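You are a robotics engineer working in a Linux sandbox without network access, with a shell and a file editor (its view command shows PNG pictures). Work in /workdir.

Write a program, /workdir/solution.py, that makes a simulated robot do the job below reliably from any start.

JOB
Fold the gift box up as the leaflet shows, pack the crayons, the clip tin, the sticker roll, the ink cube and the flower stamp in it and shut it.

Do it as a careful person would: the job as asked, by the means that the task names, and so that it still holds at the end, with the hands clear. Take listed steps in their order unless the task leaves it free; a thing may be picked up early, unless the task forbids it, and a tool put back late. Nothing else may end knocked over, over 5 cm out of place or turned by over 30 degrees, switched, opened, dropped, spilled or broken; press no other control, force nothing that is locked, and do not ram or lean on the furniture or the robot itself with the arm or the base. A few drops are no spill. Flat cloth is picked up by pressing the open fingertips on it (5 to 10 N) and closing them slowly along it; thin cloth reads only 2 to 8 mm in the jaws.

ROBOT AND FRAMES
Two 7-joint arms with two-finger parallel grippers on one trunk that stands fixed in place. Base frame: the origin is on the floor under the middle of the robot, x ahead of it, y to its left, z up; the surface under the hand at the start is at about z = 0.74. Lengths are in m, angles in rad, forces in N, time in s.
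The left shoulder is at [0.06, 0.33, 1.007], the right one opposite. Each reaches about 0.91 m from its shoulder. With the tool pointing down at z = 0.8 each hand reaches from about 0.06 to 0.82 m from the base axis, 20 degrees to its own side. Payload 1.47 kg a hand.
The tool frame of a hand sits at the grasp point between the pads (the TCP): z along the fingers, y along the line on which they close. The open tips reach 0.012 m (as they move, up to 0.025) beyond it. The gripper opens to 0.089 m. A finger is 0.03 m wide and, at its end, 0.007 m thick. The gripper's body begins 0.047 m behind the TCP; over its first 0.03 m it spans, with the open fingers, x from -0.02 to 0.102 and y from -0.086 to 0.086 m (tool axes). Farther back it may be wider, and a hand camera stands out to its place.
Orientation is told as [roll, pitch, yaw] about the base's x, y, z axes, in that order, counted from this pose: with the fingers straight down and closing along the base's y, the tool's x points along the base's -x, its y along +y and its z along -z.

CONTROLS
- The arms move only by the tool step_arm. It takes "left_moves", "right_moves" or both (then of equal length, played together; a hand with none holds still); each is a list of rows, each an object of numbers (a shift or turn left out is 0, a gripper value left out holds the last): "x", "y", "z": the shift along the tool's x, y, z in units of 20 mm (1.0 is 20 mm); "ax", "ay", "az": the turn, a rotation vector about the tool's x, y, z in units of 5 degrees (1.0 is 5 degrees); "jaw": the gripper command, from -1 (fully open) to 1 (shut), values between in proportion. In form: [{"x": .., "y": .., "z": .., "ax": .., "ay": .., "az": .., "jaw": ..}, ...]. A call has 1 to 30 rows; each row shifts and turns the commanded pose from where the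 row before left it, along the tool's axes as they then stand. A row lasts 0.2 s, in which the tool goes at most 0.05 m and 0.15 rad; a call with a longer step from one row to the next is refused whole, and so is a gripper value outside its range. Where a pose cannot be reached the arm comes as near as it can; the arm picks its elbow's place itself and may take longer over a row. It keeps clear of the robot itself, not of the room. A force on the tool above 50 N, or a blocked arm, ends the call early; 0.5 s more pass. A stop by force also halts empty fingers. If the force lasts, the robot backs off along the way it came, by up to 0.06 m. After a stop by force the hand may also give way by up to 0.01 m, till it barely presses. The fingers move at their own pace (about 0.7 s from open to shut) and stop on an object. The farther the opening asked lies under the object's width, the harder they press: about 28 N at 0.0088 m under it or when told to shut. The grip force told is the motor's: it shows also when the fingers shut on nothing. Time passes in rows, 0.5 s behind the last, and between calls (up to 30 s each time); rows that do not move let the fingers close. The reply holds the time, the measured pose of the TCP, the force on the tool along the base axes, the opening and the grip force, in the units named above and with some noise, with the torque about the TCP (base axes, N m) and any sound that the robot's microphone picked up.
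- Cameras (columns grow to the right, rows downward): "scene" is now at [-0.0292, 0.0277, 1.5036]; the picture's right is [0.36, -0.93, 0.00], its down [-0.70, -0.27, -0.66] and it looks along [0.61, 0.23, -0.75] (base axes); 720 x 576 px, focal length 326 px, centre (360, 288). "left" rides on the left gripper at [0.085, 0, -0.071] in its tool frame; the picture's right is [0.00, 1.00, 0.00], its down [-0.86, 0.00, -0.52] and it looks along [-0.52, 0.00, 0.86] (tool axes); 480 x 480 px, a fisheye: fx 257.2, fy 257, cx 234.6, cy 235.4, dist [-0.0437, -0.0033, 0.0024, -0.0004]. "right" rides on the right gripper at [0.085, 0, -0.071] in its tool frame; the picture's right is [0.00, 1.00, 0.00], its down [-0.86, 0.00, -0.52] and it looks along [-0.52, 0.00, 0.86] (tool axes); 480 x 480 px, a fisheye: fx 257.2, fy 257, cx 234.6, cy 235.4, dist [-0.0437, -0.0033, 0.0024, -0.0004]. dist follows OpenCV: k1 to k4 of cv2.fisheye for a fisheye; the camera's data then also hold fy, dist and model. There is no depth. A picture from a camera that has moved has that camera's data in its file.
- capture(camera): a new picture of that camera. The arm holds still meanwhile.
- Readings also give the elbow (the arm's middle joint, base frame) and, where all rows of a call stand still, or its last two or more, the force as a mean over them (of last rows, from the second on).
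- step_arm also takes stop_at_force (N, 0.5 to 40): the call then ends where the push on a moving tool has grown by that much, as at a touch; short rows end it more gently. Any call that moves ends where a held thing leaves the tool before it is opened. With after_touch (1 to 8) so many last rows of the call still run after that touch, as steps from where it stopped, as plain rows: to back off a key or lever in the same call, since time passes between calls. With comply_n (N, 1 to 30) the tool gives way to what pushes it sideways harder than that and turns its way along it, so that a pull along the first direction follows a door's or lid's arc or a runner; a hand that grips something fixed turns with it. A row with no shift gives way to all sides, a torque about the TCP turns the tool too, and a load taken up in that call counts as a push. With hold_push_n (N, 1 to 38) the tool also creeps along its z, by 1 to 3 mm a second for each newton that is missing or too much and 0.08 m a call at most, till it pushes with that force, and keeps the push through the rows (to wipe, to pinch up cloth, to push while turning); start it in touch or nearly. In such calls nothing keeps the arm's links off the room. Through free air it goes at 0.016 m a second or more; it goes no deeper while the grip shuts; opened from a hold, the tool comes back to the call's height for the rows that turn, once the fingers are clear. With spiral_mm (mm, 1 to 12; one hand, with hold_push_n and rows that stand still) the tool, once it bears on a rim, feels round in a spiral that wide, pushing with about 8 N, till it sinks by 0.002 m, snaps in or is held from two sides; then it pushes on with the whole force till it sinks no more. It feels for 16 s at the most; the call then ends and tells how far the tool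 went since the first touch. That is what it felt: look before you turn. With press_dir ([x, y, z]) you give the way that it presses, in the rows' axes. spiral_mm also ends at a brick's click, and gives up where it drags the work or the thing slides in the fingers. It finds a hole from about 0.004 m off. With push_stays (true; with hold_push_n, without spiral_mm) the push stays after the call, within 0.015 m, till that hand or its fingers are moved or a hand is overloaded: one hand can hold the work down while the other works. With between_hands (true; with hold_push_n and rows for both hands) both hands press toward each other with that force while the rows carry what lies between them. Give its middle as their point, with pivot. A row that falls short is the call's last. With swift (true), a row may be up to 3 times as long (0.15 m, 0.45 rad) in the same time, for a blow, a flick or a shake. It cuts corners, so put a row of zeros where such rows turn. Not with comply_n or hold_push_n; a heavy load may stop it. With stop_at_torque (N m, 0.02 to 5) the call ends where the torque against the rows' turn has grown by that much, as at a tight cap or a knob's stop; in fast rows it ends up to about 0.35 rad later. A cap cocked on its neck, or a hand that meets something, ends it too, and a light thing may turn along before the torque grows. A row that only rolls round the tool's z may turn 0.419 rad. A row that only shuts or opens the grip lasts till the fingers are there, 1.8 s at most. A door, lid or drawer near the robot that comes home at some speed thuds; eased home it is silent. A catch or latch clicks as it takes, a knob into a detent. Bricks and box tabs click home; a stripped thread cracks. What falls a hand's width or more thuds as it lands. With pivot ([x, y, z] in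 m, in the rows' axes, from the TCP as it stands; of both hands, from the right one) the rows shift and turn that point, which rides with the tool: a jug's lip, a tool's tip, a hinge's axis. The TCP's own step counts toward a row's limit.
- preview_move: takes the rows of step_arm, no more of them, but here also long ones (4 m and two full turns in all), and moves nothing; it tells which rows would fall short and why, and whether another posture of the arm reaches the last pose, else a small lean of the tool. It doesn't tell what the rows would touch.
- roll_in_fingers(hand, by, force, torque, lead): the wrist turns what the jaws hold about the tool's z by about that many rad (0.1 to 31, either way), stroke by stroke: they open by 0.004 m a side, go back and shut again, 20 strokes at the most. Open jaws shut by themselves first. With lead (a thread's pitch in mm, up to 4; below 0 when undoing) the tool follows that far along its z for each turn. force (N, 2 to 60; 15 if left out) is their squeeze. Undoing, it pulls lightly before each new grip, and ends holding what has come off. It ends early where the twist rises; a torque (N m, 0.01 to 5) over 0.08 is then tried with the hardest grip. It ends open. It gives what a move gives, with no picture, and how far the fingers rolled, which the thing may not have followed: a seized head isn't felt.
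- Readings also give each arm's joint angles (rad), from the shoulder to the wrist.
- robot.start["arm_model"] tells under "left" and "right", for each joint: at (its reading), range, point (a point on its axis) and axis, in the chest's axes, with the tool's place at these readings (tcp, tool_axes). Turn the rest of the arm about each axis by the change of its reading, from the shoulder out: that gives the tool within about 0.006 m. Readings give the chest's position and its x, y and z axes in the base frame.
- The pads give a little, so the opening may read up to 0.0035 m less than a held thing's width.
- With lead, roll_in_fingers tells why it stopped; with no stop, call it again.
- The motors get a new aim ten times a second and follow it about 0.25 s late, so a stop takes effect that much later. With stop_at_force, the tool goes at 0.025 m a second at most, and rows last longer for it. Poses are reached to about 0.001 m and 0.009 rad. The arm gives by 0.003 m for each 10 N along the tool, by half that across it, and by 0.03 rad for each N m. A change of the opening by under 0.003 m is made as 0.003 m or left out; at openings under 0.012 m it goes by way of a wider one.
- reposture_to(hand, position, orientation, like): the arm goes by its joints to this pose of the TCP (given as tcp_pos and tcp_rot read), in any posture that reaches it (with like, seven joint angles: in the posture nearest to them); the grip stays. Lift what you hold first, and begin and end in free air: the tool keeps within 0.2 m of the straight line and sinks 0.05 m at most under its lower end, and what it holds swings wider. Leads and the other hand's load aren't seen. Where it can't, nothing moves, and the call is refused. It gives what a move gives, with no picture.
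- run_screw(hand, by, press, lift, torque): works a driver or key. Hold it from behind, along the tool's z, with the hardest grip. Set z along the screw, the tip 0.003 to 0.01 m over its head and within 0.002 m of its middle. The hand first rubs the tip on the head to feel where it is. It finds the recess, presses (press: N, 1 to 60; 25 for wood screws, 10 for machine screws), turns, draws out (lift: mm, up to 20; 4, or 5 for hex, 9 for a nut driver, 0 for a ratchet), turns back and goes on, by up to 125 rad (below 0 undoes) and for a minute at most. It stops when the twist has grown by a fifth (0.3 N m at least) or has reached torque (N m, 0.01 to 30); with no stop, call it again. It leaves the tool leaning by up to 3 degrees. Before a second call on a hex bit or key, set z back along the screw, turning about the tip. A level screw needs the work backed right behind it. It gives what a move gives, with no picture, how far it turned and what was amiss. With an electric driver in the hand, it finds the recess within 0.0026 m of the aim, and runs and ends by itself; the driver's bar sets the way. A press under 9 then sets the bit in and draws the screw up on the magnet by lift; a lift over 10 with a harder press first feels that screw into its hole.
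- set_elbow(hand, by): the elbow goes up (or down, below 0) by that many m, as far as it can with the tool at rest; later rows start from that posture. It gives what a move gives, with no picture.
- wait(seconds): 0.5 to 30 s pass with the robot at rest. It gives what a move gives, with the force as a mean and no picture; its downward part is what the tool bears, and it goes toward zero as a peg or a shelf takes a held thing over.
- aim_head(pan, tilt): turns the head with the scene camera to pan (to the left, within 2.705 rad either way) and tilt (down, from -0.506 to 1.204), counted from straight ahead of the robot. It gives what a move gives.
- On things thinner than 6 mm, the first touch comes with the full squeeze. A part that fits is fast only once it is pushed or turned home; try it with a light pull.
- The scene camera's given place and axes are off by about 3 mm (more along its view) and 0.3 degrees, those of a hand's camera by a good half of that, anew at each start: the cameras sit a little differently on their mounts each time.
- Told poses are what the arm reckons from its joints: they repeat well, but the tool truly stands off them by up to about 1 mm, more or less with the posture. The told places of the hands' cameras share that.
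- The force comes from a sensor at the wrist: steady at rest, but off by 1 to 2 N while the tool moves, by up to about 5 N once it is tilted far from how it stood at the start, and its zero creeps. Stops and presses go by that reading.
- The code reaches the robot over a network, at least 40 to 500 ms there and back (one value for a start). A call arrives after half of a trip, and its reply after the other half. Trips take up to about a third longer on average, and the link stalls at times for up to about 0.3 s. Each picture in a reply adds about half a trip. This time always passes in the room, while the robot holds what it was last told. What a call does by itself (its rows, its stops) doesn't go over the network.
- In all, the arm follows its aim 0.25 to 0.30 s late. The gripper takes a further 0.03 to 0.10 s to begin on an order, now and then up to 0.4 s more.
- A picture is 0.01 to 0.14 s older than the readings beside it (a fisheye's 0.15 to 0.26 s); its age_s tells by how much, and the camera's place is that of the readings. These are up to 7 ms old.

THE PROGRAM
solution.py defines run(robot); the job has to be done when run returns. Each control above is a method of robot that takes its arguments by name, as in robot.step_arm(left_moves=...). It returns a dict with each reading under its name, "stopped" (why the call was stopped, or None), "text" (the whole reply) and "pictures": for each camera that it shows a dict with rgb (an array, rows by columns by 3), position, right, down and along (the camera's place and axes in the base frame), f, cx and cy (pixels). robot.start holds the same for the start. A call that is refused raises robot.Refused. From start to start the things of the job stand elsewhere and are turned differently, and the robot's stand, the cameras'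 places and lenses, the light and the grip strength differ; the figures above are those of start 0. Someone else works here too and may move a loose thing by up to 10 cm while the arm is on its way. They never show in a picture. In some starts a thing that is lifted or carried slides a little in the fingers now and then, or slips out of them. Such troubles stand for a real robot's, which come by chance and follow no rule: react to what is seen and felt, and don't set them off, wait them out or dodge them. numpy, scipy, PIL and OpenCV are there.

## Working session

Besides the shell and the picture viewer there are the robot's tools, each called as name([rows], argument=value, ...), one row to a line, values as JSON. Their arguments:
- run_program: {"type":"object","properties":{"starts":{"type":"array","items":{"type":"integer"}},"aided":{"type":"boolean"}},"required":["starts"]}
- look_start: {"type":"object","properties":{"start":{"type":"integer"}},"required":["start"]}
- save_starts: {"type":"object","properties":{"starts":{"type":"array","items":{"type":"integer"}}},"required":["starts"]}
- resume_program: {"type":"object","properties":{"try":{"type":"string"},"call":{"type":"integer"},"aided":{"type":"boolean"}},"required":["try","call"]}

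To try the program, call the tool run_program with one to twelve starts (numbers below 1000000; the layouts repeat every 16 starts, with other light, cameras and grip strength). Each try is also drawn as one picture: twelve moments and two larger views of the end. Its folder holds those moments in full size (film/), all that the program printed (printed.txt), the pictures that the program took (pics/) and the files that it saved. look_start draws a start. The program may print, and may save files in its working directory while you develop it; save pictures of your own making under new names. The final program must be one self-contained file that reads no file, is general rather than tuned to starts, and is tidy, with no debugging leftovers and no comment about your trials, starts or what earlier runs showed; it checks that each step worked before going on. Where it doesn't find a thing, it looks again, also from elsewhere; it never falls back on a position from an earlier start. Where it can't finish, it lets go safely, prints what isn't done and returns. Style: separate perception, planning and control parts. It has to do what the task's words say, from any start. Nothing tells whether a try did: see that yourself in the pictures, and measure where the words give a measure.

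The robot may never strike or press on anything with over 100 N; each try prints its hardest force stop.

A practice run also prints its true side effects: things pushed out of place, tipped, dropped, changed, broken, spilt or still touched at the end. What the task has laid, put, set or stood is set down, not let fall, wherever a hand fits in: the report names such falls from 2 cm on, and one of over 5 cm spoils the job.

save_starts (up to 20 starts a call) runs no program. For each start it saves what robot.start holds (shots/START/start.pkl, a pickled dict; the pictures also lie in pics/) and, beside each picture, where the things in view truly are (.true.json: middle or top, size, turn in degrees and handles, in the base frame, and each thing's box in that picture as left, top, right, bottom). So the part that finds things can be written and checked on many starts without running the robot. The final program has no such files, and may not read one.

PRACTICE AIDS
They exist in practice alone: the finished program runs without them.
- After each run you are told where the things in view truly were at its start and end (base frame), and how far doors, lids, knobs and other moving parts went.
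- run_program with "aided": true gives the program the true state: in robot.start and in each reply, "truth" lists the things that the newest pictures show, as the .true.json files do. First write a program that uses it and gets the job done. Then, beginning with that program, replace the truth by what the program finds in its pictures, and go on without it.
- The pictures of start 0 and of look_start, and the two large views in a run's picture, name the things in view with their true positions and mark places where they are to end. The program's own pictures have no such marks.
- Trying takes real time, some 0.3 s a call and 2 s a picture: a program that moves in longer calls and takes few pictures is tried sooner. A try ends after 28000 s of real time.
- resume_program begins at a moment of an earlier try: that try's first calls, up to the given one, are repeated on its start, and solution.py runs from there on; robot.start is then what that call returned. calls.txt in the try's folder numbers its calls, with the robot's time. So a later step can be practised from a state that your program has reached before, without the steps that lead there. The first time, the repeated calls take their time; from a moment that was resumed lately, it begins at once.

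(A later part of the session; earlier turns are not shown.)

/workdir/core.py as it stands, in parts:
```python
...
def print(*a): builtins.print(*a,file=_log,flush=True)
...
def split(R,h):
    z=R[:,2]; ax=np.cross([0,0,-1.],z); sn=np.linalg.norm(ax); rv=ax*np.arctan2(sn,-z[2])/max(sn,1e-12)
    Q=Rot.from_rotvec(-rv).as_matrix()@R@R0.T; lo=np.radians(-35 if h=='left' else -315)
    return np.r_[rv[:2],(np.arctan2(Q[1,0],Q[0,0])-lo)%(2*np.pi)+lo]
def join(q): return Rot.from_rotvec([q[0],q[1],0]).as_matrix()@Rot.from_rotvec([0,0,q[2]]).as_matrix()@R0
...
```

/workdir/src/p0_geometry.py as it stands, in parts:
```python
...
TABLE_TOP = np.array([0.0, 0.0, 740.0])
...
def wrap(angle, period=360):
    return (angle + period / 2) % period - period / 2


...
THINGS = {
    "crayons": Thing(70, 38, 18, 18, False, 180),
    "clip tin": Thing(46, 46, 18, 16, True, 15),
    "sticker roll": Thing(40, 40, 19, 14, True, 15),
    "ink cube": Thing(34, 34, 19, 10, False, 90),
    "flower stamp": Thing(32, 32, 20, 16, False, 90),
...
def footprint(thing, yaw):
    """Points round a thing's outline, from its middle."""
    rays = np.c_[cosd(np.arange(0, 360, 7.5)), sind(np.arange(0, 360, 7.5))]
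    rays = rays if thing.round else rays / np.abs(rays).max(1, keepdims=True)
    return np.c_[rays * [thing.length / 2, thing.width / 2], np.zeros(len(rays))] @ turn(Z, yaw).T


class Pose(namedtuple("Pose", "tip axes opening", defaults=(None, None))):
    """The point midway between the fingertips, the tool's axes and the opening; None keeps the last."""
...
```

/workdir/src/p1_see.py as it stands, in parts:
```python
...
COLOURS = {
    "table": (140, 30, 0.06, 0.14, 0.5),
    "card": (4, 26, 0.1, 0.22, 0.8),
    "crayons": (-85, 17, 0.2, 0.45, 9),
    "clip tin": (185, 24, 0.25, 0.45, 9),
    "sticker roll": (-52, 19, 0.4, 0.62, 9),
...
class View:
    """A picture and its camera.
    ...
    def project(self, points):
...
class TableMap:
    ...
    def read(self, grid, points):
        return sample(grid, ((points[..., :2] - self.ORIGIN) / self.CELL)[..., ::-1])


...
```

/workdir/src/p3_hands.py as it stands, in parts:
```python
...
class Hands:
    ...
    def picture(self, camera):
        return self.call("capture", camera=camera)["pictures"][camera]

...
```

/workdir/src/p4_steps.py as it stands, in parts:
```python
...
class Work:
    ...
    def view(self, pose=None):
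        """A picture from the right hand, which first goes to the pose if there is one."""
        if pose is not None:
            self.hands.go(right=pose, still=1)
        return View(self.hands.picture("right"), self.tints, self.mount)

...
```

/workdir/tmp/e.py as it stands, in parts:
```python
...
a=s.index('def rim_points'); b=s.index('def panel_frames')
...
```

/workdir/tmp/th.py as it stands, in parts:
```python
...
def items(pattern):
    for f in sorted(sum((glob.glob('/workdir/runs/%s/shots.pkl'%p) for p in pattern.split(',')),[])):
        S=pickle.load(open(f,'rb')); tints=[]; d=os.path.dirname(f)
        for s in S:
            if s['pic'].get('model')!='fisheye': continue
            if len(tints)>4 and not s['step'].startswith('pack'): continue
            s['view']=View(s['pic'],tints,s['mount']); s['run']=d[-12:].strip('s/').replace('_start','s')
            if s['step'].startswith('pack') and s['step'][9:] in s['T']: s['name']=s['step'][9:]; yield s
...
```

```bash
cd /workdir; grep -n "STEP 7" -A80 runs/064_start66/log.txt | cut -c1-200 | head -90; python3 - <<'E'
import pickle
S=pickle.load(open('/workdir/runs/064_start66/shots.pkl','rb'))
for s in S:
    if s['step'].startswith('pack'):
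        print(s['n'],s['where'],s['T'].get('crayons'))
E
```

```text
169:== STEP 7 pack the crayons from call 165 t=377
170-#166 aim_at<pack |r -84.1,-245.3,75.3 F -0.4,0.1,0.5 o56.3 | F=89 I=94 SL=89 SR=89 T=84 eRB=85 eRF=90 wR=88 box -0,0 y-0 t0
171-  FIND crayons 0.68 [ 374. -148.   93.] err [ 1. -7.] -1 z [0.744, 0.762] tilt 0
172-#168 carry<pack |r -81.0,-249.4,38.1 F -0.2,-0.1,0.6 o56.3 | F=89 I=94 SR=89 T=84 eRB=85 eRF=90 wR=88 box -0,0 y-0 t0
173-#169 carry<pack |r -80.9,-249.0,10.2 F -0.2,-0.1,0.5 o56.3 | F=89 I=94 SR=89 T=84 eRB=85 eRF=90 wR=88 box -0,0 y-0 t0
174-#170 carry<pack |r -80.5,-249.0,10.6 F 0.1,-0.2,0.7 o40.0 | F=89 I=94 SR=89 T=84 eRB=85 eRF=90 wR=88 box -0,0 y-0 t0
175-#171 carry<pack |r 24.7,-44.1,58.3 F -0.4,-0.0,0.5 o40.0 | B=40 F=89 I=94 SR=89 T=84 eLB=86 eRB=85 eRF=90 wR=88 box -0,0 y-0 t0
176-#173 carry<pack |r 26.3,-43.8,37.7 F -0.0,-0.1,4.1 o38.3 | B=40 F=89 I=94 SR=89 T=84 eLB=86 eRB=85 eRF=90 wR=88 box -3,-2 y-1 t0
177-#174 carry<pack |r 25.6,-44.6,32.9 F -0.3,0.1,0.4 o38.0 | B=40 F=89 I=94 SR=89 T=84 eLB=86 eRB=85 eRF=90 wR=88 box -3,-2 y-1 t0
178-    !! stopped in row 1 (right hand): the force on the tool changed by as much as was asked; the commanded pose now lies on the row's line, as far along as the tool got
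179-#175 set_down<pack |r 25.6,-44.1,29.7 F -0.4,0.3,0.9 o38.0 | B=39 F=89 I=94 SR=89 T=84 eLB=86 eRB=85 eRF=90 wR=88 box -3,-3 y-1 t0
180-    !! stopped in row 1 (right hand): the force on the tool changed by as much as was asked; the commanded pose now lies on the row's line, as far along as the tool got
181-#176 set_down<pack |r 25.3,-44.7,75.0 F -0.4,0.3,0.6 o43.9 | B=39 F=89 I=94 SR=89 T=84 eRB=85 eRF=90 wR=88 box -3,-3 y-1 t0
182-  FIND crayons 0.48 [454.5 -24.2  96. ] err [  1.5 -66.2] -2 z [0.743, 0.807] tilt 48
183-#178 pack<f |r 25.3,-150.1,85.0 F -0.3,0.0,0.7 o43.9 | B=39 I=94 SR=89 T=84 eRB=85 eRF=90 wR=88 box -3,-3 y-1 t0
184-#179 reposture<set_right_elbow | B=39 I=94 SR=89 T=84 eRB=85 eRF=90 wR=88 box -3,-3 y-1 t0
185-== TROUBLE pack the crayons Failed('the crayons is not at its place in the box')
186-#180 let_go<withdraw |l -20.3,238.4,249.0 F 0.3,-0.0,0.0 o37.6 | B=39 I=94 SR=89 T=84 eRB=85 eRF=90 wR=88 box -3,-3 y-1 t0
187-#181 let_go<withdraw |r 25.8,-149.9,145.2 F -0.1,-0.6,0.2 o56.0 | B=39 I=94 SR=89 T=84 eRB=85 eRF=90 wR=88 box -3,-3 y-1 t0
188-#182 withdraw<<module> |r -0.2,-150.7,199.5 F -0.1,-0.3,1.0 o88.7 | F=89 I=94 SR=89 T=84 eRB=85 eRF=90 wR=88 box -3,-3 y-1 t0
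189-#183 reposture<withdraw | F=89 I=94 SR=89 T=84 eRB=85 eRF=90 wR=88 box -3,-3 y-1 t0
190-#184 withdraw<<module> |l -20.2,230.1,150.5 F 1.0,0.1,-0.5 o37.6 | SL=89 SR=89 T=84 eLF=90 eRB=85 eRF=90 wL=91 wR=88 box -3,-3 y-1 t0
191-#185 reposture<withdraw | SL=89 SR=89 T=84 eLF=90 eRB=85 eRF=90 wL=91 wR=88 box -3,-3 y-1 t0
192-#186 look<<module> |r 45.5,-52.1,194.4 F -0.2,-0.1,0.9 o88.7 | B=39 SL=89 SR=89 T=84 Tk=52 eRB=85 wL=91 wR=88 box -3,-3 y-1 t0
193-#188 look<<module> |r 0.5,-150.3,199.3 F -0.2,-0.5,0.7 o88.7 | SL=89 SR=89 T=84 eLF=90 eRB=85 eRF=90 wL=91 wR=88 box -3,-3 y-1 t0
194-#190 reposture<set_right_elbow | SL=89 SR=89 T=84 eLF=90 eRB=85 eRF=90 wL=91 wR=88 box -3,-3 y-1 t0
195-  LOOK pack the crayons views 2 err [1.2 0.4 0.2] sup 0.89 0.6s
196:== STEP 7 pack the crayons from call 190 t=423
197-#191 aim_at<pack |r 20.5,-136.3,74.7 F -0.2,-0.1,0.7 o55.3 | B=39 F=89 I=94 SR=89 T=84 eRB=85 eRF=90 wR=88 box -1,-0 y-0 t0
198-  FIND crayons 0.72 [448.5  30.8 102. ] err [ -4.5 -11.2] 4 z [0.743, 0.807] tilt 48
199-#193 aim_at<pack |r 22.0,-81.3,75.2 F -0.2,-0.1,0.7 o55.3 | B=39 F=89 I=94 SR=89 T=84 eRB=85 eRF=90 wR=88 box -1,-0 y-0 t0
200-  FIND crayons 0.57 [459.5 -16.2  99. ] err [  6.5 -58.2] 1 z [0.743, 0.807] tilt 48
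201-#195 aim_at<pack |r 26.9,-129.5,74.8 F 0.2,-0.1,0.7 o55.3 | B=39 F=89 I=94 SR=89 T=84 eRB=85 eRF=90 wR=88 box -1,-0 y-0 t0
202-  FIND crayons 0.68 [448.5  26.8 102. ] err [ -4.5 -15.2] 4 z [0.743, 0.807] tilt 48
203-#197 aim_at<pack |r 21.6,-84.4,75.9 F -0.4,-0.2,0.5 o55.3 | B=39 F=89 I=94 SR=89 T=84 eRB=85 eRF=90 wR=88 box -1,-0 y-0 t0
204-  FIND crayons 0.56 [459.5 -12.2  99. ] err [  6.5 -54.2] 1 z [0.743, 0.807] tilt 48
205-#199 aim_at<pack |r 27.6,-125.5,74.8 F -0.2,-0.2,0.6 o55.3 | B=39 F=89 I=94 SR=89 T=84 eRB=85 eRF=90 wR=88 box -1,-0 y-0 t0
206-  FIND crayons 0.66 [448.5  24.8 102. ] err [ -4.5 -17.2] 4 z [0.743, 0.807] tilt 48
207-== TROUBLE pack the crayons Failed('the crayons does not stay where it was seen')
208-#201 let_go<withdraw |l -22.6,242.2,208.5 F 0.7,0.0,-0.4 o49.7 | B=39 F=89 I=94 SR=89 T=84 eRB=85 eRF=90 wR=88 box -1,-0 y-0 t0
209-#202 let_go<withdraw |r 27.7,-125.3,135.1 F 0.1,-0.4,0.6 o67.1 | B=39 I=94 SR=89 T=84 eRB=85 eRF=90 wR=88 box -1,-0 y-0 t0
210-#203 withdraw<<module> |r 0.3,-149.6,199.4 F -0.3,-0.6,0.8 o88.7 | F=89 I=94 SR=89 T=84 eRB=85 eRF=90 wR=88 box -1,-0 y-0 t0
211-#204 reposture<withdraw | F=89 I=94 SR=89 T=84 eRB=85 eRF=90 wR=88 box -1,-0 y-0 t0
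212-#205 withdraw<<module> |l -19.5,230.4,149.8 F 0.7,-0.1,-0.2 o49.7 | SL=89 SR=89 T=84 eLF=90 eRB=85 eRF=90 wL=91 wR=88 box -1,-0 y-0 t0
213-#206 reposture<withdraw | SL=89 SR=89 T=84 eLF=90 eRB=85 eRF=90 wL=91 wR=88 box -1,-0 y-0 t0
214-#207 look<<module> |r 44.9,-51.8,194.2 F -0.1,-0.2,0.9 o88.7 | B=39 SL=89 SR=89 T=84 Tk=52 eRB=85 wL=91 wR=88 box -1,-0 y-0 t0
215-#209 look<<module> |r -0.0,-150.0,199.8 F -0.1,-0.2,0.7 o88.7 | SL=89 SR=89 T=84 eLF=90 eRB=85 eRF=90 wL=91 wR=88 box -1,-0 y-0 t0
216-#211 reposture<set_right_elbow | SL=89 SR=89 T=84 eLF=90 eRB=85 eRF=90 wL=91 wR=88 box -1,-0 y-0 t0
217-  LOOK pack the crayons views 2 err [1.3 0.5 0.1] sup 0.89 0.5s
218:== STEP 7 pack the crayons from call 211 t=454
219-#212 aim_at<pack |r 22.0,-87.4,73.3 F -0.2,-0.1,0.7 o55.3 | B=39 F=89 I=94 SR=89 T=84 eRB=85 eRF=90 wR=88 box -1,-0 y-0 t0
220-  FIND crayons 0.65 [453.5   9.8 102. ] err [  0.5 -32.2] 4 z [0.743, 0.807] tilt 48
221-#214 aim_at<pack |r 24.8,-102.9,76.1 F -0.2,-0.3,0.6 o55.3 | B=39 F=89 I=94 SR=89 T=84 eRB=85 eRF=90 wR=88 box -1,-0 y-0 t0
222-  FIND crayons 0.72 [448.5  30.8 102. ] err [ -4.5 -11.2] 4 z [0.743, 0.807] tilt 48
223-#216 aim_at<pack |r 22.9,-81.2,76.0 F -0.3,-0.5,1.0 o55.6 | B=39 F=89 I=94 SR=89 T=84 eRB=85 eRF=90 wR=88 box -1,-0 y-0 t0
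224-  FIND crayons 0.57 [458.5 -14.2  99. ] err [  5.5 -56.2] 1 z [0.743, 0.807] tilt 48
225-#218 aim_at<pack |r 27.1,-127.1,74.8 F -0.4,-0.4,0.2 o55.3 | B=39 F=89 I=94 SR=89 T=84 eRB=85 eRF=90 wR=88 box -1,-0 y-0 t0
226-  FIND crayons 0.68 [448.5  27.8 102. ] err [ -4.5 -14.2] 4 z [0.743, 0.807] tilt 48
227-#220 aim_at<pack |r 22.2,-83.9,75.4 F 0.1,-0.1,0.6 o55.6 | B=39 F=89 I=94 SR=89 T=84 eRB=85 eRF=90 wR=88 box -1,-0 y-0 t0
228-  FIND crayons 0.57 [458.5 -11.2  99. ] err [  5.5 -53.2] 1 z [0.743, 0.807] tilt 48
229-== TROUBLE pack the crayons Failed('the crayons does not stay where it was seen')
230-#222 let_go<withdraw |l -20.0,240.4,209.6 F 0.6,-0.3,-0.4 o61.6 | B=39 F=89 I=94 SR=89 T=84 eRB=85 eRF=90 wR=88 box -1,-0 y-0 t0
231-#223 let_go<withdraw |r 21.3,-69.7,133.2 F 0.2,-0.2,0.5 o67.1 | B=39 F=89 I=94 SR=89 T=84 eRB=85 eRF=90 wR=88 box -1,-0 y-0 t0
232-#224 withdraw<<module> |r 0.3,-149.8,199.7 F -0.2,-0.5,0.8 o87.7 | F=89 I=94 SL=89 SR=89 T=84 eRB=85 eRF=90 wR=88 box -1,-0 y-0 t0
233-#225 reposture<withdraw | F=89 I=94 SL=89 SR=89 T=84 eRB=85 eRF=90 wR=88 box -1,-0 y-0 t0
234-#226 withdraw<<module> |l -19.6,230.2,149.6 F 1.1,-0.0,-0.2 o61.6 | SL=89 SR=89 T=84 eLF=90 eRB=85 eRF=90 wL=91 wR=88 box -1,-0 y-0 t0
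235-#227 reposture<withdraw | SL=89 SR=89 T=84 eLF=90 eRB=85 eRF=90 wL=91 wR=88 box -1,-0 y-0 t0
236-#228 look<<module> |r 44.8,-51.5,193.6 F -0.0,-0.2,1.0 o87.7 | B=39 SL=89 SR=89 T=84 Tk=52 eRB=85 wL=91 wR=88 box -1,-0 y-0 t0
237-#230 look<<module> |r -0.2,-149.8,199.4 F -0.3,-0.3,0.9 o87.7 | SL=89 SR=89 T=84 eLF=90 eRB=85 eRF=90 wL=91 wR=88 box -1,-0 y-0 t0
238-#232 reposture<set_right_elbow | SL=89 SR=89 T=84 eLF=90 eRB=85 eRF=90 wL=91 wR=88 box -1,-0 y-0 t0
239-  LOOK pack the crayons views 2 err [1.1 0.7 0.1] sup 0.89 0.5s
240:== STEP 7 pack the crayons from call 232 t=485
241-#233 aim_at<pack |r 27.2,-124.7,74.3 F 0.1,-0.6,1.0 o55.3 | B=39 F=89 I=94 SR=89 T=84 eRB=85 eRF=90 wR=88 box -1,-1 y-0 t0
242-  FIND crayons 0.67 [448.5  25.8 102. ] err [ -4.5 -16.2] 4 z [0.743, 0.807] tilt 48
243-#235 aim_at<pack |r 21.6,-86.3,73.1 F -0.3,-0.2,0.7 o55.3 | B=39 F=89 I=94 SR=89 T=84 eRB=85 eRF=90 wR=88 box -1,-1 y-0 t0
244-  FIND crayons 0.64 [454.5   8.8 102. ] err [  1.5 -33.2] 4 z [0.743, 0.807] tilt 48
245-#237 aim_at<pack |r 25.9,-103.8,76.5 F 0.3,-0.2,0.7 o55.3 | B=39 F=89 I=94 SR=89 T=84 eRB=85 eRF=90 wR=88 box -1,-1 y-0 t0
246-  FIND crayons 0.72 [449.5  30.8 102. ] err [ -3.5 -11.2] 4 z [0.743, 0.807] tilt 48
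247-#239 aim_at<pack |r 24.2,-81.7,76.0 F -0.1,-0.1,0.9 o55.3 | B=39 F=89 I=94 SR=89 T=84 eRB=85 eRF=90 wR=88 box -1,-1 y-0 t0
248-  FIND crayons 0.58 [457.5 -14.2  99. ] err [  4.5 -56.2] 1 z [0.743, 0.807] tilt 48
249-#241 aim_at<pack |r 25.9,-127.6,74.9 F -0.7,-0.5,0.6 o55.3 | B=39 F=89 I=94 SR=89 T=84 eRB=85 eRF=90 wR=88 box -1,-1 y-0 t0
250-  FIND crayons 0.68 [448.5  26.8 102. ] err [ -4.5 -15.2] 4 z [0.743, 0.807] tilt 48
251-== TROUBLE pack the crayons Failed('the crayons does not stay where it was seen')
252-#243 let_go<withdraw |l -20.1,240.2,209.2 F 0.8,-0.1,-0.8 o73.6 | B=39 F=89 I=94 SR=89 T=84 eRB=85 eRF=90 wR=88 box -1,-1 y-0 t0
253-#244 let_go<withdraw |r 25.9,-128.1,134.8 F -0.3,-0.3,0.9 o67.1 | B=39 I=94 SR=89 T=84 eRB=85 eRF=90 wR=88 box -1,-0 y-0 t0
254-#245 withdraw<<module> |r 0.2,-150.3,198.9 F 0.0,-0.4,0.9 o88.7 | F=89 I=94 SL=89 SR=89 T=84 eRB=85 eRF=90 wR=88 box -1,-1 y-0 t0
255-#246 reposture<withdraw | F=89 I=94 SL=89 SR=89 T=84 eRB=85 eRF=90 wR=88 box -1,-1 y-0 t0
256-#247 withdraw<<module> |l -20.3,230.3,149.8 F 0.3,-0.1,-0.1 o73.6 | SL=89 SR=89 T=84 eLF=90 eRB=85 eRF=90 wL=91 wR=88 box -1,-1 y-0 t0
257-#248 reposture<withdraw | SL=89 SR=89 T=84 eLF=90 eRB=85 eRF=90 wL=91 wR=88 box -1,-1 y-0 t0
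258-#249 look<<module> |r 45.3,-51.5,194.7 F -0.3,-0.3,0.9 o88.7 | B=39 SL=89 SR=89 T=84 Tk=52 eRB=85 wL=91 wR=88 box -1,-1 y-0 t0
167 aim_at<pack {'name': 'crayons', 'centre': [0.373, -0.141, 0.753], 'size': [0.07, 0.038, 0.018], 'yaw': 94.0, 'tilt': 0, 'foot_top_z': [0.744, 0.762]}
172 carry<pack {'name': 'crayons', 'centre': [0.454, 0.039, 0.802], 'size': [0.07, 0.038, 0.018], 'yaw': 106.0, 'tilt': 0, 'foot_top_z': [0.793, 0.811]}
177 pack<f {'name': 'crayons', 'centre': [0.453, 0.042, 0.775], 'size': [0.07, 0.038, 0.018], 'yaw': 98.0, 'tilt': 48, 'foot_top_z': [0.743, 0.807]}
187 look<<module> {'name': 'crayons', 'centre': [0.453, 0.042, 0.775], 'size': [0.07, 0.038, 0.018], 'yaw': 98.0, 'tilt': 48, 'foot_top_z': [0.743, 0.807]}
189 look<<module> {'name': 'crayons', 'centre': [0.453, 0.042, 0.775], 'size': [0.07, 0.038, 0.018], 'yaw': 98.0, 'tilt': 48, 'foot_top_z': [0.743, 0.807]}
192 aim_at<pack {'name': 'crayons', 'centre': [0.453, 0.042, 0.775], 'size': [0.07, 0.038, 0.018], 'yaw': 98.0, 'tilt': 48, 'foot_top_z': [0.743, 0.807]}
194 aim_at<pack {'name': 'crayons', 'centre': [0.453, 0.042, 0.775], 'size': [0.07, 0.038, 0.018], 'yaw': 98.0, 'tilt': 48, 'foot_top_z': [0.743, 0.807]}
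196 aim_at<pack {'name': 'crayons', 'centre': [0.453, 0.042, 0.775], 'size': [0.07, 0.038, 0.018], 'yaw': 98.0, 'tilt': 48, 'foot_top_z': [0.743, 0.807]}
198 aim_at<pack {'name': 'crayons', 'centre': [0.453, 0.042, 0.775], 'size': [0.07, 0.038, 0.018], 'yaw': 98.0, 'tilt': 48, 'foot_top_z': [0.743, 0.807]}
200 aim_at<pack {'name': 'crayons', 'centre': [0.453, 0.042, 0.775], 'size': [0.07, 0.038, 0.018], 'yaw': 98.0, 'tilt': 48, 'foot_top_z': [0.743, 0.807]}
208 look<<module> {'name': 'crayons', 'centre': [0.453, 0.042, 0.775], 'size': [0.07, 0.038, 0.018], 'yaw': 98.0, 'tilt': 48, 'foot_top_z': [0.743, 0.807]}
210 look<<module> {'name': 'crayons', 'centre': [0.453, 0.042, 0.775], 'size': [0.07, 0.038, 0.018], 'yaw': 98.0, 'tilt': 48, 'foot_top_z': [0.743, 0.807]}
213 aim_at<pack {'name': 'crayons', 'centre': [0.453, 0.042, 0.775], 'size': [0.07, 0.038, 0.018], 'yaw': 98.0, 'tilt': 48, 'foot_top_z': [0.743, 0.807]}
215 aim_at<pack {'name': 'crayons', 'centre': [0.453, 0.042, 0.775], 'size': [0.07, 0.038, 0.018], 'yaw': 98.0, 'tilt': 48, 'foot_top_z': [0.743, 0.807]}
217 aim_at<pack {'name': 'crayons', 'centre': [0.453, 0.042, 0.775], 'size': [0.07, 0.038, 0.018], 'yaw': 98.0, 'tilt': 48, 'foot_top_z': [0.743, 0.807]}
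219 aim_at<pack {'name': 'crayons', 'centre': [0.453, 0.042, 0.775], 'size': [0.07, 0.038, 0.018], 'yaw': 98.0, 'tilt': 48, 'foot_top_z': [0.743, 0.807]}
221 aim_at<pack {'name': 'crayons', 'centre': [0.453, 0.042, 0.775], 'size': [0.07, 0.038, 0.018], 'yaw': 98.0, 'tilt': 48, 'foot_top_z': [0.743, 0.807]}
229 look<<module> {'name': 'crayons', 'centre': [0.453, 0.042, 0.775], 'size': [0.07, 0.038, 0.018], 'yaw': 98.0, 'tilt': 48, 'foot_top_z': [0.743, 0.807]}
231 look<<module> {'name': 'crayons', 'centre': [0.453, 0.042, 0.775], 'size': [0.07, 0.038, 0.018], 'yaw': 98.0, 'tilt': 48, 'foot_top_z': [0.743, 0.807]}
234 aim_at<pack {'name': 'crayons', 'centre': [0.453, 0.042, 0.775], 'size': [0.07, 0.038, 0.018], 'yaw': 98.0, 'tilt': 48, 'foot_top_z': [0.743, 0.807]}
236 aim_at<pack {'name': 'crayons', 'centre': [0.453, 0.042, 0.775], 'size': [0.07, 0.038, 0.018], 'yaw': 98.0, 'tilt': 48, 'foot_top_z': [0.743, 0.807]}
238 aim_at<pack {'name': 'crayons', 'centre': [0.453, 0.042, 0.775], 'size': [0.07, 0.038, 0.018], 'yaw': 98.0, 'tilt': 48, 'foot_top_z': [0.743, 0.807]}
240 aim_at<pack {'name': 'crayons', 'centre': [0.453, 0.042, 0.775], 'size': [0.07, 0.038, 0.018], 'yaw': 98.0, 'tilt': 48, 'foot_top_z': [0.743, 0.807]}
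242 aim_at<pack {'name': 'crayons', 'centre': [0.453, 0.042, 0.775], 'size': [0.07, 0.038, 0.018], 'yaw': 98.0, 'tilt': 48, 'foot_top_z': [0.743, 0.807]}
250 look<<module> {'name': 'crayons', 'centre': [0.453, 0.042, 0.775], 'size': [0.07, 0.038, 0.018], 'yaw': 98.0, 'tilt': 48, 'foot_top_z': [0.743, 0.807]}
252 look<<module> {'name': 'crayons', 'centre': [0.453, 0.042, 0.775], 'size': [0.07, 0.038, 0.018], 'yaw': 98.0, 'tilt': 48, 'foot_top_z': [0.743, 0.807]}
255 aim_at<pack {'name': 'crayons', 'centre': [0.453, 0.042, 0.775], 'size': [0.07, 0.038, 0.018], 'yaw': 98.0, 'tilt': 48, 'foot_top_z': [0.743, 0.807]}
257 aim_at<pack {'name': 'crayons', 'centre': [0.453, 0.042, 0.775], 'size': [0.07, 0.038, 0.018], 'yaw': 98.0, 'tilt': 48, 'foot_top_z': [0.743, 0.807]}
259 aim_at<pack {'name': 'crayons', 'centre': [0.453, 0.042, 0.775], 'size': [0.07, 0.038, 0.018], 'yaw': 98.0, 'tilt': 48, 'foot_top_z': [0.743, 0.807]}
261 aim_at<pack {'name': 'crayons', 'centre': [0.453, 0.042, 0.775], 'size': [0.07, 0.038, 0.018], 'yaw': 98.0, 'tilt': 48, 'foot_top_z': [0.743, 0.807]}
263 aim_at<pack {'name': 'crayons', 'centre': [0.453, 0.042, 0.775], 'size': [0.07, 0.038, 0.018], 'yaw': 98.0, 'tilt': 48, 'foot_top_z': [0.743, 0.807]}
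```

```bash
cd /workdir; cat > tmp/ih.py <<'E'
exec(open('/workdir/tmp/tv.py').read())
import os
for f in sorted(glob.glob('/workdir/runs/0[56]*/shots.pkl')):
    S=pickle.load(open(f,'rb')); out=[]
    for s in S:
        if s['step'].startswith('pack') and s['where'].startswith('carry') and s['step'][9:] in s['T']:
            t=s['T'][s['step'][9:]]; p=Pose(*s['aims']['right']); d=(np.array(t['centre'])*1000-TABLE_TOP-p.tip)@p.axes
            out.append('%s %.0f,%.0f,%.0f t%d'%(s['step'][9:12],*d,t['tilt']))
    if out: print(os.path.basename(os.path.dirname(f)),' | '.join(out))
E
python3 tmp/ih.py; python3 tmp/sh.py tmp/s.png 4 064s71:197,202,207,211 064s66:172,177 064s72:167,172 2>&1 | tail -3; cat tmp/sh.py; grep -n "STEP 8" -A14 runs/064_start71/log.txt | cut -c1-120 | head -20
```

```text
055_start4 cra 2,-1,-5 t0 | cli 3,-1,-5 t0 | sti 2,-1,-6 t1 | ink 1,-0,-6 t0 | flo 2,-0,-5 t1
055_start5 cra -1,-0,-5 t0 | cli 2,-0,-5 t0 | sti 0,0,-5 t0 | ink 0,0,-4 t0 | flo 2,-1,-5 t1
060_start1 cra 3,0,-6 t0 | cli 3,-0,-6 t0 | sti -0,-1,-7 t0 | ink 1,0,-5 t0 | flo 3,-1,-5 t0
060_start11 cra 6,0,-5 t0 | cli 3,-0,-5 t0 | sti 1,-2,-5 t0 | ink 0,0,-6 t0 | flo 1,-0,-7 t1
060_start13 cra 2,0,-5 t0 | cli 3,-1,-5 t0 | sti 1,-0,-5 t0 | ink -1,-0,-4 t0 | flo -0,-1,-5 t0
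060_start8 cra -3,-0,-4 t0
060_start9 cra 2,1,-5 t0 | cli 2,1,-4 t0 | sti 0,-1,-3 t1 | ink -0,-0,-6 t0 | flo -0,-0,-4 t1
061_start15 cra -2,0,-5 t0 | cli 4,0,-4 t0 | sti 2,0,-7 t0 | ink -0,0,-6 t0 | flo 2,-0,-5 t0
061_start48 cra -1,-0,-5 t0 | cli 4,-1,-4 t1 | sti 3,1,-3 t0 | ink 3,0,-5 t0 | flo 2,0,-6 t0
061_start51 cra -3,-1,-4 t0 | cli 1,0,-4 t0 | sti -0,-1,-5 t0 | ink -2,-0,-6 t0 | flo -1,-0,-6 t0
061_start54 cra -3,-1,-5 t0 | cli 2,-1,-6 t0 | sti 1,-0,-6 t0 | ink 1,0,-5 t0 | flo 2,-1,-3 t1
063_start55 cra 1,0,-4 t0 | cli 3,0,-5 t0 | sti 1,-1,-6 t0 | ink -0,-0,-5 t0 | flo 0,0,-4 t1
064_start66 cra -32,2,-4 t0
064_start71 cra 0,1,-6 t0 | cli -0,0,-5 t1
064_start72 cra -3,-0,-0 t1 | cli 3,-0,-6 t5 | sti 2,-0,-7 t0 | ink 2,-0,-5 t0 | flo 1,-1,-5 t0
064_start74 cra -1,-0,-5 t0 | cli 4,-1,-6 t0 | sti 2,-1,-6 t0 | ink 3,-0,-5 t0 | flo 2,-1,-5 t0
064_start76 cra -0,0,-5 t0 | cli 2,0,-3 t0 | sti -0,-0,-5 t0 | ink 1,-1,-5 t0 | flo 1,-1,-5 t0
064_start78 cra 4,0,-7 t8 | cli 3,0,-6 t0 | sti 1,1,-7 t0 | ink 2,1,-6 t0 | flo 4,1,-6 t0
# sheet of saved pictures: sh.py out cols run:call[,call..] ...
exec(open('/workdir/tmp/tv.py').read())
ims=[]
for a in sys.argv[3:]:
    r,c=a.split(':'); S=pickle.load(open(glob.glob('/workdir/runs/%s/shots.pkl'%r.replace('s','_start',1))[0],'rb'))
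    for s in S:
        if c=='all' or str(s['n']) in c.split(','):
            im=np.ascontiguousarray(s['pic']['rgb'][...,::-1]); im=np.ascontiguousarray(cv2.resize(im,(480*im.shape[1]//im.shape[0],480))[:,-480:]); cv2.putText(im,'%s #%d %s'%(r,s['n'],s['where']),(4,14),0,0.45,(0,255,255),1); ims.append(im)
cols=int(sys.argv[2])
while len(ims)%cols: ims.append(ims[0]*0)
cv2.imwrite(sys.argv[1],np.vstack([np.hstack(ims[i:i+cols]) for i in range(0,len(ims),cols)]))
204:== STEP 8 pack the clip tin from call 194 t=426
205-#195 aim_at<pack |r -3.6,-249.4,74.8 F 0.1,-0.0,0.1 o64.0 | B=39 F=89 I=95 SR=89 T=84 eRB=84 eRF=90 wR=91 box -2,-1 
206-  FIND clip tin 0.70 [ 408. -163.    0.] err [2. 3.] 0 z [0.744, 0.762] tilt 0
207-#197 carry<pack |r -7.3,-247.2,38.1 F -0.4,-0.2,0.1 o64.0 | B=39 F=89 I=95 SR=89 T=84 eRB=84 eRF=90 wR=91 box -2,-1 
208-#198 carry<pack |r -7.6,-246.4,9.7 F -0.3,0.0,-0.2 o64.0 | B=39 F=89 I=95 SR=89 T=84 eRB=84 eRF=90 wR=91 box -2,-1 y
209-#199 carry<pack |r -6.5,-247.0,10.4 F -0.2,0.4,0.0 o45.2 | B=39 F=89 I=95 SR=89 T=84 eRB=84 eRF=90 wR=91 box -2,-1 y
210-#200 carry<pack |r 22.9,22.6,58.6 F -0.1,0.3,-0.1 o45.2 | B=39 F=89 I=95 SL=89 SR=89 T=84 eLB=87 eLF=90 eRB=84 box -
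211-#202 carry<pack |r 22.6,22.2,35.5 F -0.1,-0.2,0.1 o45.2 | B=39 F=89 I=95 SL=89 SR=89 T=84 eLB=87 eLF=90 eRB=84 box -
212-#203 carry<pack |r 23.3,22.0,7.8 F -0.1,0.1,0.7 o45.2 | B=39 F=89 I=95 SL=89 SR=89 T=84 eLB=87 eLF=90 eRB=84 box -2,
213-    !! stopped in row 2 (right hand): the force on the tool changed by as much as was asked; the commanded pose now 
214-#204 set_down<pack |r 23.3,22.1,74.4 F -0.1,0.1,-0.1 o51.5 | B=39 F=89 I=95 Lid=4 SL=89 T=84 eLB=87 eLF=90 eRB=84 bo
215-  FIND clip tin 0.29 [437.8 100.8   0. ] err [-0.2 -5.2] 1 z [0.743, 0.761] tilt 0
216-#206 pack<f |r 22.4,-150.1,84.9 F -0.3,-0.1,0.0 o51.5 | B=39 F=89 I=95 SR=89 T=84 eRB=84 eRF=90 wR=91 box -2,-2 y0 t
217-#207 reposture<set_right_elbow | B=39 F=89 I=95 SR=89 T=84 eRB=84 eRF=90 wR=91 box -2,-2 y0 t0
218-== TROUBLE pack the clip tin Failed('the clip tin is not at its place in the box')
--
229:== STEP 8 pack the clip tin from call 218 t=472
230-#219 aim_at<pack |r 24.3,22.4,73.1 F -0.2,0.2,0.1 o63.7 | B=39 F=89 I=95 Lid=4 SL=89 T=84 eLB=87 eLF=90 eRB=84 box -
231-  FIND clip tin 0.14 [436.8  98.8   0. ] err [-1.2 -7.2] 1 z [0.743, 0.761] tilt 0
232-#221 search_thing<aim_at |r 23.8,23.0,160.0 F -0.1,-0.4,0.3 o88.9 | B=39 F=89 I=95 Lid=4 SL=89 T=84 eLB=87 eRB=84 wL
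```

```bash
cd /workdir; python3 tmp/sh.py tmp/s.png 4 064s71:196,201,205,220 064s66:172,177 064s72:167,172 2>&1 | tail -3; python3 - <<'E'
import pickle
for r in ('71','72','78'):
    S=pickle.load(open('/workdir/runs/064_start%s/shots.pkl'%r,'rb'))
    print(r,[(s['n'],s['where'][:6]) for s in S if s['step'].startswith('pack')][:24])
E
```

```text
71 [(183, 'aim_at'), (188, 'carry<'), (192, 'pack<f'), (196, 'aim_at'), (201, 'carry<'), (205, 'pack<f'), (215, 'look<<'), (217, 'look<<'), (220, 'aim_at'), (222, 'search'), (224, 'aim_at'), (226, 'search'), (228, 'aim_at'), (230, 'search'), (232, 'aim_at'), (234, 'search'), (236, 'aim_at'), (238, 'search'), (246, 'look<<'), (248, 'look<<'), (251, 'aim_at'), (253, 'search'), (255, 'aim_at'), (257, 'search')]
72 [(168, 'aim_at'), (173, 'carry<'), (177, 'pack<f'), (181, 'aim_at'), (186, 'carry<'), (190, 'pack<f'), (194, 'aim_at'), (199, 'carry<'), (203, 'pack<f'), (207, 'aim_at'), (212, 'carry<'), (216, 'pack<f'), (220, 'aim_at'), (225, 'carry<'), (229, 'pack<f')]
78 [(167, 'aim_at'), (180, 'look<<'), (182, 'look<<'), (185, 'aim_at'), (187, 'aim_at'), (198, 'look<<'), (200, 'look<<'), (203, 'aim_at'), (208, 'carry<'), (212, 'pack<f'), (216, 'aim_at'), (221, 'carry<'), (225, 'pack<f'), (229, 'aim_at'), (234, 'carry<'), (238, 'pack<f'), (242, 'aim_at'), (247, 'carry<'), (251, 'pack<f'), (255, 'aim_at'), (257, 'aim_at'), (262, 'carry<'), (266, 'pack<f')]
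```

View /workdir/tmp/s.png

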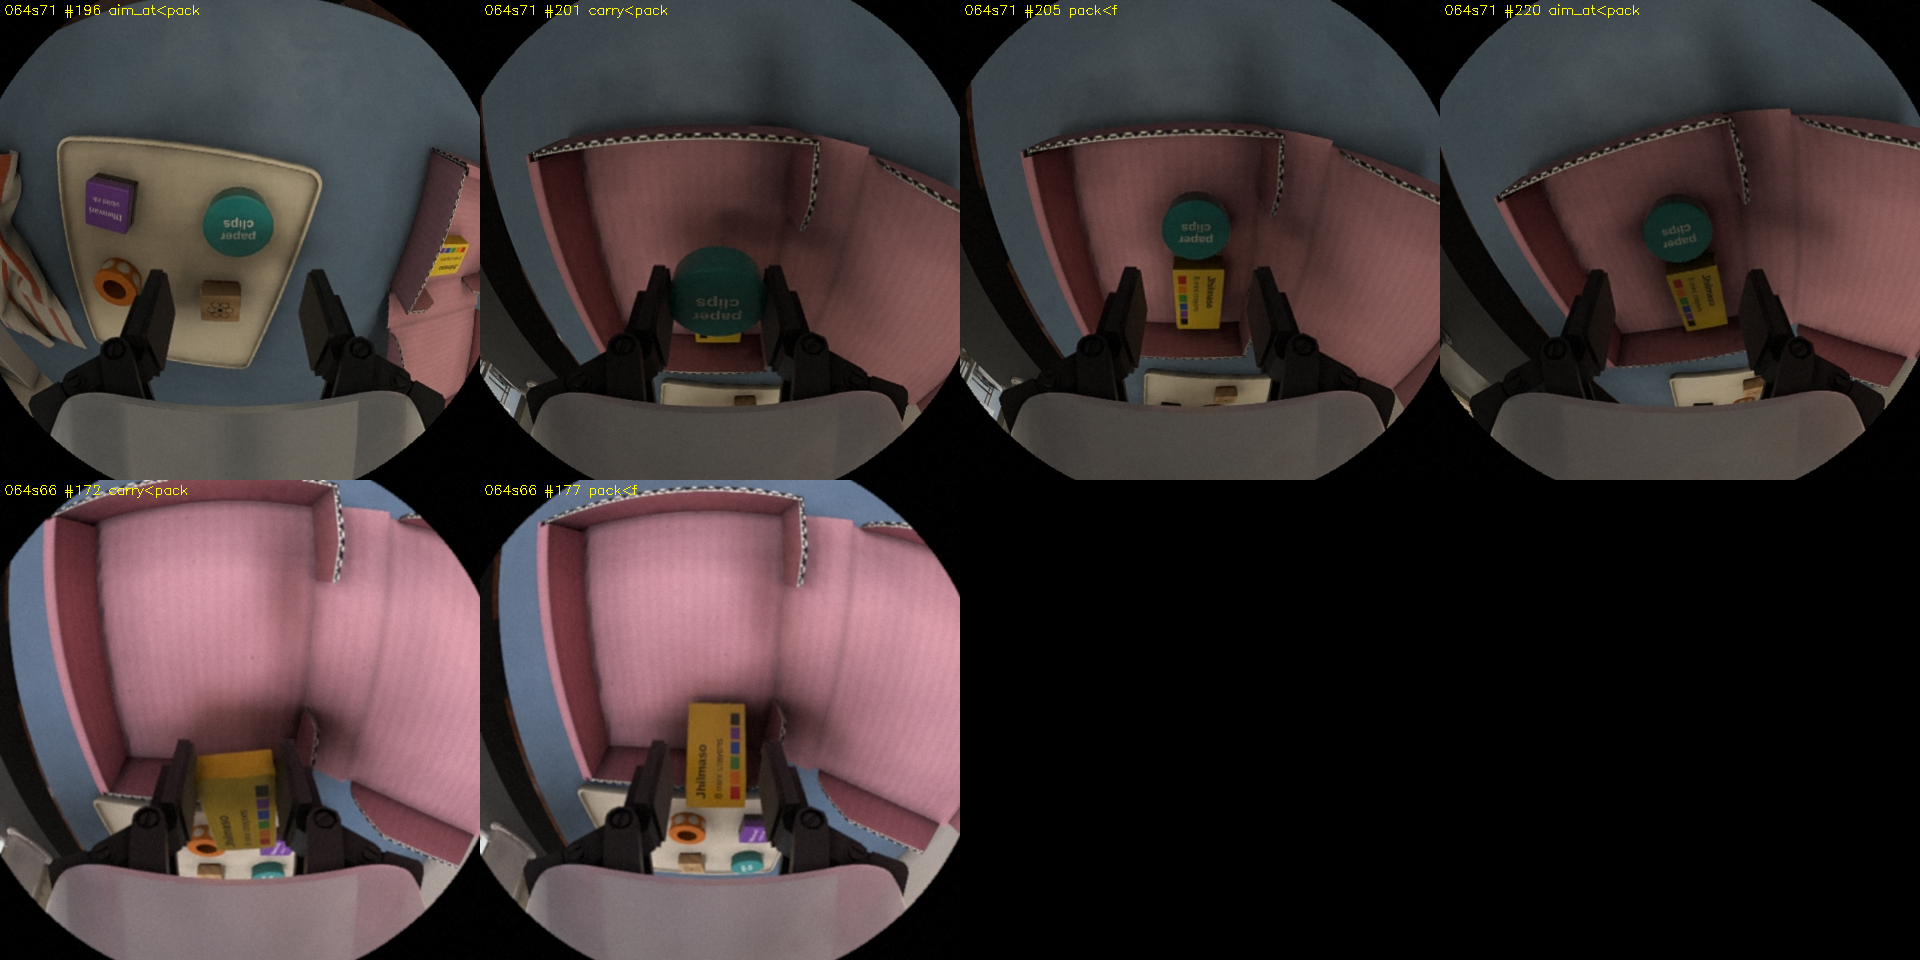

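```bash
cd /workdir; cat > tmp/px.py <<'E'
exec(open('/workdir/tmp/tv.py').read())
S={s['n']:s for s in pickle.load(open('/workdir/runs/064_start71/shots.pkl','rb'))}
t=[]
for s in S.values():
    if s['pic'].get('model')=='fisheye': s['v']=View(s['pic'],t)
print(np.median(t,0)*100)
for n,x,y,w in((201,240,285,'tin top'),(201,240,255,'tin side'),(205,235,210,'top'),(205,235,195,'side'),(205,235,262,'cray side'),(201,175,300,'finger'),(201,120,350,'knuckle'),(201,270,235,'card shade'),(196,135,195,'ink side'),(196,220,286,'stamp side'),(196,220,315,'stamp top'),(196,240,192,'tin side'),(196,200,330,'tray'),(196,180,300,'tray')):
    s=S[n]; a=s['pic']['rgb'][y-2:y+3,x-2:x+3].reshape(-1,3); print(w,a.mean(0),a.std(0),'hue %.0f str %.2f'%(s['v'].hue[y,x],s['v'].strength[y,x]))
print(S[196]['T']['clip tin'],S[196]['T']['sticker roll'],S[196]['T']['ink cube'],S[196]['T']['flower stamp'],list(S[196]['T']))
E
python3 tmp/px.py; ls shots | head -50 | tr '\n' ' '; cat tmp/t9.py | head -30
```

```text
[-12.1   6.1]
tin top [15.5 34.3 29.5] [1.2 1.3 1.2] hue -177 str 0.62
tin side [20.  39.  35.2] [1.5 1.4 1.3] hue -180 str 0.54
top [14.1 45.6 40.9] [1.3 1.5 1.3] hue -179 str 0.94
side [24.  20.7 19. ] [1.1 1.3 1.2] hue 6 str 0.05
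cray side [20.  13.6  3. ] [2.9 1.9 2.4] hue -70 str 0.71
finger [14.3 10.1  8.8] [1.3 1.3 1.2] hue 3 str 0.15
knuckle [110.4  79.2  79. ] [14.9  4.1  3.4] hue 11 str 0.29
card shade [52.6 30.9 29.6] [1.6 1.5 1.4] hue 6 str 0.39
ink side [44.5 37.2 29.9] [11.5 11.7  8.9] hue -58 str 0.18
stamp side [43.6 30.5 15.7] [2.6 2.4 1.8] hue -59 str 0.50
stamp top [76.  56.8 35.6] [7.3 6.5 5.7] hue -56 str 0.42
tin side [48.3 66.  53.7] [5.3 1.4 1.5] hue -160 str 0.32
tray [137.3 125.   99.8] [1.8 1.9 1.9] hue -75 str 0.14
tray [75.3 66.  50.4] [1.9 1.4 1.7] hue -65 str 0.17
{'name': 'clip tin', 'centre': [0.406, -0.166, 0.753], 'size': [0.046, 0.046, 0.018], 'yaw': -90.0, 'tilt': 0, 'foot_top_z': [0.744, 0.762]} {'name': 'sticker roll', 'centre': [0.464, -0.268, 0.753], 'size': [0.04, 0.038, 0.019], 'yaw': -100.0, 'tilt': 0, 'foot_top_z': [0.744, 0.763]} {'name': 'ink cube', 'centre': [0.39, -0.254, 0.753], 'size': [0.034, 0.034, 0.019], 'yaw': -106.0, 'tilt': 0, 'foot_top_z': [0.744, 0.763]} {'name': 'flower stamp', 'centre': [0.48, -0.179, 0.754], 'size': [0.032, 0.032, 0.02], 'yaw': -92.0, 'tilt': 0, 'foot_top_z': [0.744, 0.764]} ['gift box', 'crayons', 'gift box inside', 'clip tin', 'sticker roll', 'ink cube', 'flower stamp', 'cream goods tray', 'gift box right side', 'gift box right back ear', 'gift box right front ear', 'gift box right lid wing', 'gift box wall top', 'gift box inner wall', 'gift box front wall', 'gift box back wall']
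0 1 10 11 12 13 14 15 16 17 18 19 2 20 21 22 23 24 25 26 27 28 29 3 30 31 32 33 34 35 4 5 6 7 8 9 exec(open('/workdir/tmp/tv.py').read())
def rep(n,v):
    t=TableMap(v); b=find_blank(v,t); g=b.place if b else vec(450,200,0); out=[]
    for st in (SIDES_STAGE,FRONT_STAGE,LID_STAGE):
        t0=time.time(); g=choose_place(t,st,g); out+=[g,'%.0f'%place_margin(t,st,g[None])[0]]
    print(n,*out,'%.1fs'%(time.time()-t0))
for n in (32,1,18,3,4,5,6,23,8,25,10,27,12,13,30,31): rep(n,View(pickle.load(open('/workdir/shots/%d/start.pkl'%n,'rb'))['pictures']['scene']))
for f in sorted(glob.glob('/workdir/runs/053*/shots.pkl')): rep(f[14:26],View(pickle.load(open(f,'rb'))[0]['pic']))
```

```bash
cd /workdir; cp -r src src_c9; cat > tmp/st.py <<'E'
exec(open('/workdir/tmp/th.py').read().split("if __name__")[0])
import collections
R=collections.defaultdict(list)
def stats(kind,view,T,hide=None):
    for name,th in THINGS.items():
        t=T.get(name)
        if not t or t['tilt']>3 or (hide and name!=hide): continue
        c=np.array(t['centre'])*1000-TABLE_TOP
        f=footprint(th,t['yaw']); P=np.vstack([f*k for k in((0.7,0.85) if name!='sticker roll' else (0.7,0.8))])+c+Z*th.height/2
        px=view.project(P).round().astype(int)
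        if px.min()<0 or (px>=view.hue.shape[::-1]).any(): continue
        h=wrap(view.hue[px[:,1],px[:,0]]-COLOURS[name][0])+COLOURS[name][0]; s=view.strength[px[:,1],px[:,0]]; b=view.picture['rgb'][px[:,1],px[:,0]].max(1)
        R[name,kind].append((np.median(h),np.percentile(s,25),np.median(s),np.percentile(s,75),np.median(b)))
        if name=='flower stamp' and kind=='aim_at':
            px=view.project(f*1.6+c*[1,1,0]+Z*4).round().astype(int).clip(0,479); s=view.strength[px[:,1],px[:,0]]; h=view.hue[px[:,1],px[:,0]]; k=(np.abs(h+56)<24)&(view.picture['rgb'][px[:,1],px[:,0]].max(1)>25)
            if k.sum()>5: R['tray',kind].append((np.median(h[k]),np.percentile(s[k],25),np.median(s[k]),np.percentile(s[k],80),0))
for s in items('055*,06*'):
    k=s['where'].split('<')[0]
    if k in('aim_at','carry','pack'): stats(k,s['view'],s['T'],s['name'])
for f in sorted(glob.glob('/workdir/runs/0[56]*/shots.pkl')):
    S=pickle.load(open(f,'rb'))
    if S and S[0]['pic'].get('model')!='fisheye': stats('scene',View(S[0]['pic'],[]),S[0]['T'])
np.set_printoptions(precision=2)
for k in sorted(R): a=np.array(R[k]); print(k,len(a),'hue',np.percentile(a[:,0],[0,50,100]).round(),'s25',a[:,1].min().round(2),'s50',np.percentile(a[:,2],[0,50,100]),'s75',a[:,3].max().round(2),'b',a[:,4].min())
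E
python3 tmp/st.py
```

```text
('clip tin', 'aim_at') 36 hue [182. 183. 187.] s25 0.58 s50 [0.67 0.69 0.99] s75 1.06 b 38.0
('clip tin', 'carry') 15 hue [180. 185. 189.] s25 0.46 s50 [0.55 0.64 0.87] s75 1.03 b 33.0
('clip tin', 'pack') 16 hue [181. 183. 185.] s25 0.74 s50 [0.77 0.8  0.88] s75 0.98 b 45.0
('clip tin', 'scene') 33 hue [182. 184. 187.] s25 0.14 s50 [0.49 0.63 0.83] s75 0.9 b 102.5
('crayons', 'aim_at') 39 hue [-83. -80. -78.] s25 0.94 s50 [1.03 1.23 1.26] s75 1.35 b 91.0
('crayons', 'carry') 17 hue [-80. -79. -76.] s25 0.46 s50 [0.66 0.95 1.09] s75 1.32 b 74.0
('crayons', 'pack') 17 hue [-82. -80. -79.] s25 1.0 s50 [1.13 1.19 1.23] s75 1.31 b 91.0
('crayons', 'scene') 33 hue [-84. -81. -78.] s25 0.4 s50 [0.7  0.99 1.11] s75 1.29 b 165.0
('flower stamp', 'aim_at') 16 hue [-59. -58. -56.] s25 0.34 s50 [0.37 0.4  0.48] s75 0.49 b 90.0
('flower stamp', 'carry') 15 hue [-56. -55. -53.] s25 0.34 s50 [0.37 0.41 0.45] s75 0.47 b 45.5
('flower stamp', 'pack') 15 hue [-55. -54. -52.] s25 0.38 s50 [0.4  0.42 0.46] s75 0.49 b 85.0
('flower stamp', 'scene') 33 hue [-60. -58. -57.] s25 0.19 s50 [0.27 0.34 0.37] s75 0.39 b 138.0
('ink cube', 'aim_at') 15 hue [51. 56. 58.] s25 0.31 s50 [0.63 0.75 0.83] s75 0.88 b 73.5
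('ink cube', 'carry') 15 hue [45. 50. 53.] s25 0.25 s50 [0.32 0.38 0.44] s75 0.67 b 48.0
('ink cube', 'pack') 15 hue [49. 54. 57.] s25 0.56 s50 [0.6  0.75 0.82] s75 0.84 b 73.0
('ink cube', 'scene') 33 hue [49. 55. 56.] s25 0.11 s50 [0.37 0.57 0.76] s75 0.81 b 101.0
('sticker roll', 'aim_at') 15 hue [-59. -58. -56.] s25 0.92 s50 [0.96 1.   1.11] s75 1.13 b 113.0
('sticker roll', 'carry') 15 hue [-57. -56. -54.] s25 0.89 s50 [0.96 1.04 1.06] s75 1.11 b 66.5
('sticker roll', 'pack') 15 hue [-58. -56. -54.] s25 0.9 s50 [1.   1.07 1.13] s75 1.19 b 114.0
('sticker roll', 'scene') 33 hue [-57. -53. -49.] s25 0.31 s50 [0.52 0.68 0.86] s75 0.88 b 144.0
('tray', 'aim_at') 16 hue [-67. -64. -61.] s25 0.12 s50 [0.14 0.15 0.21] s75 0.32 b 0.0
```

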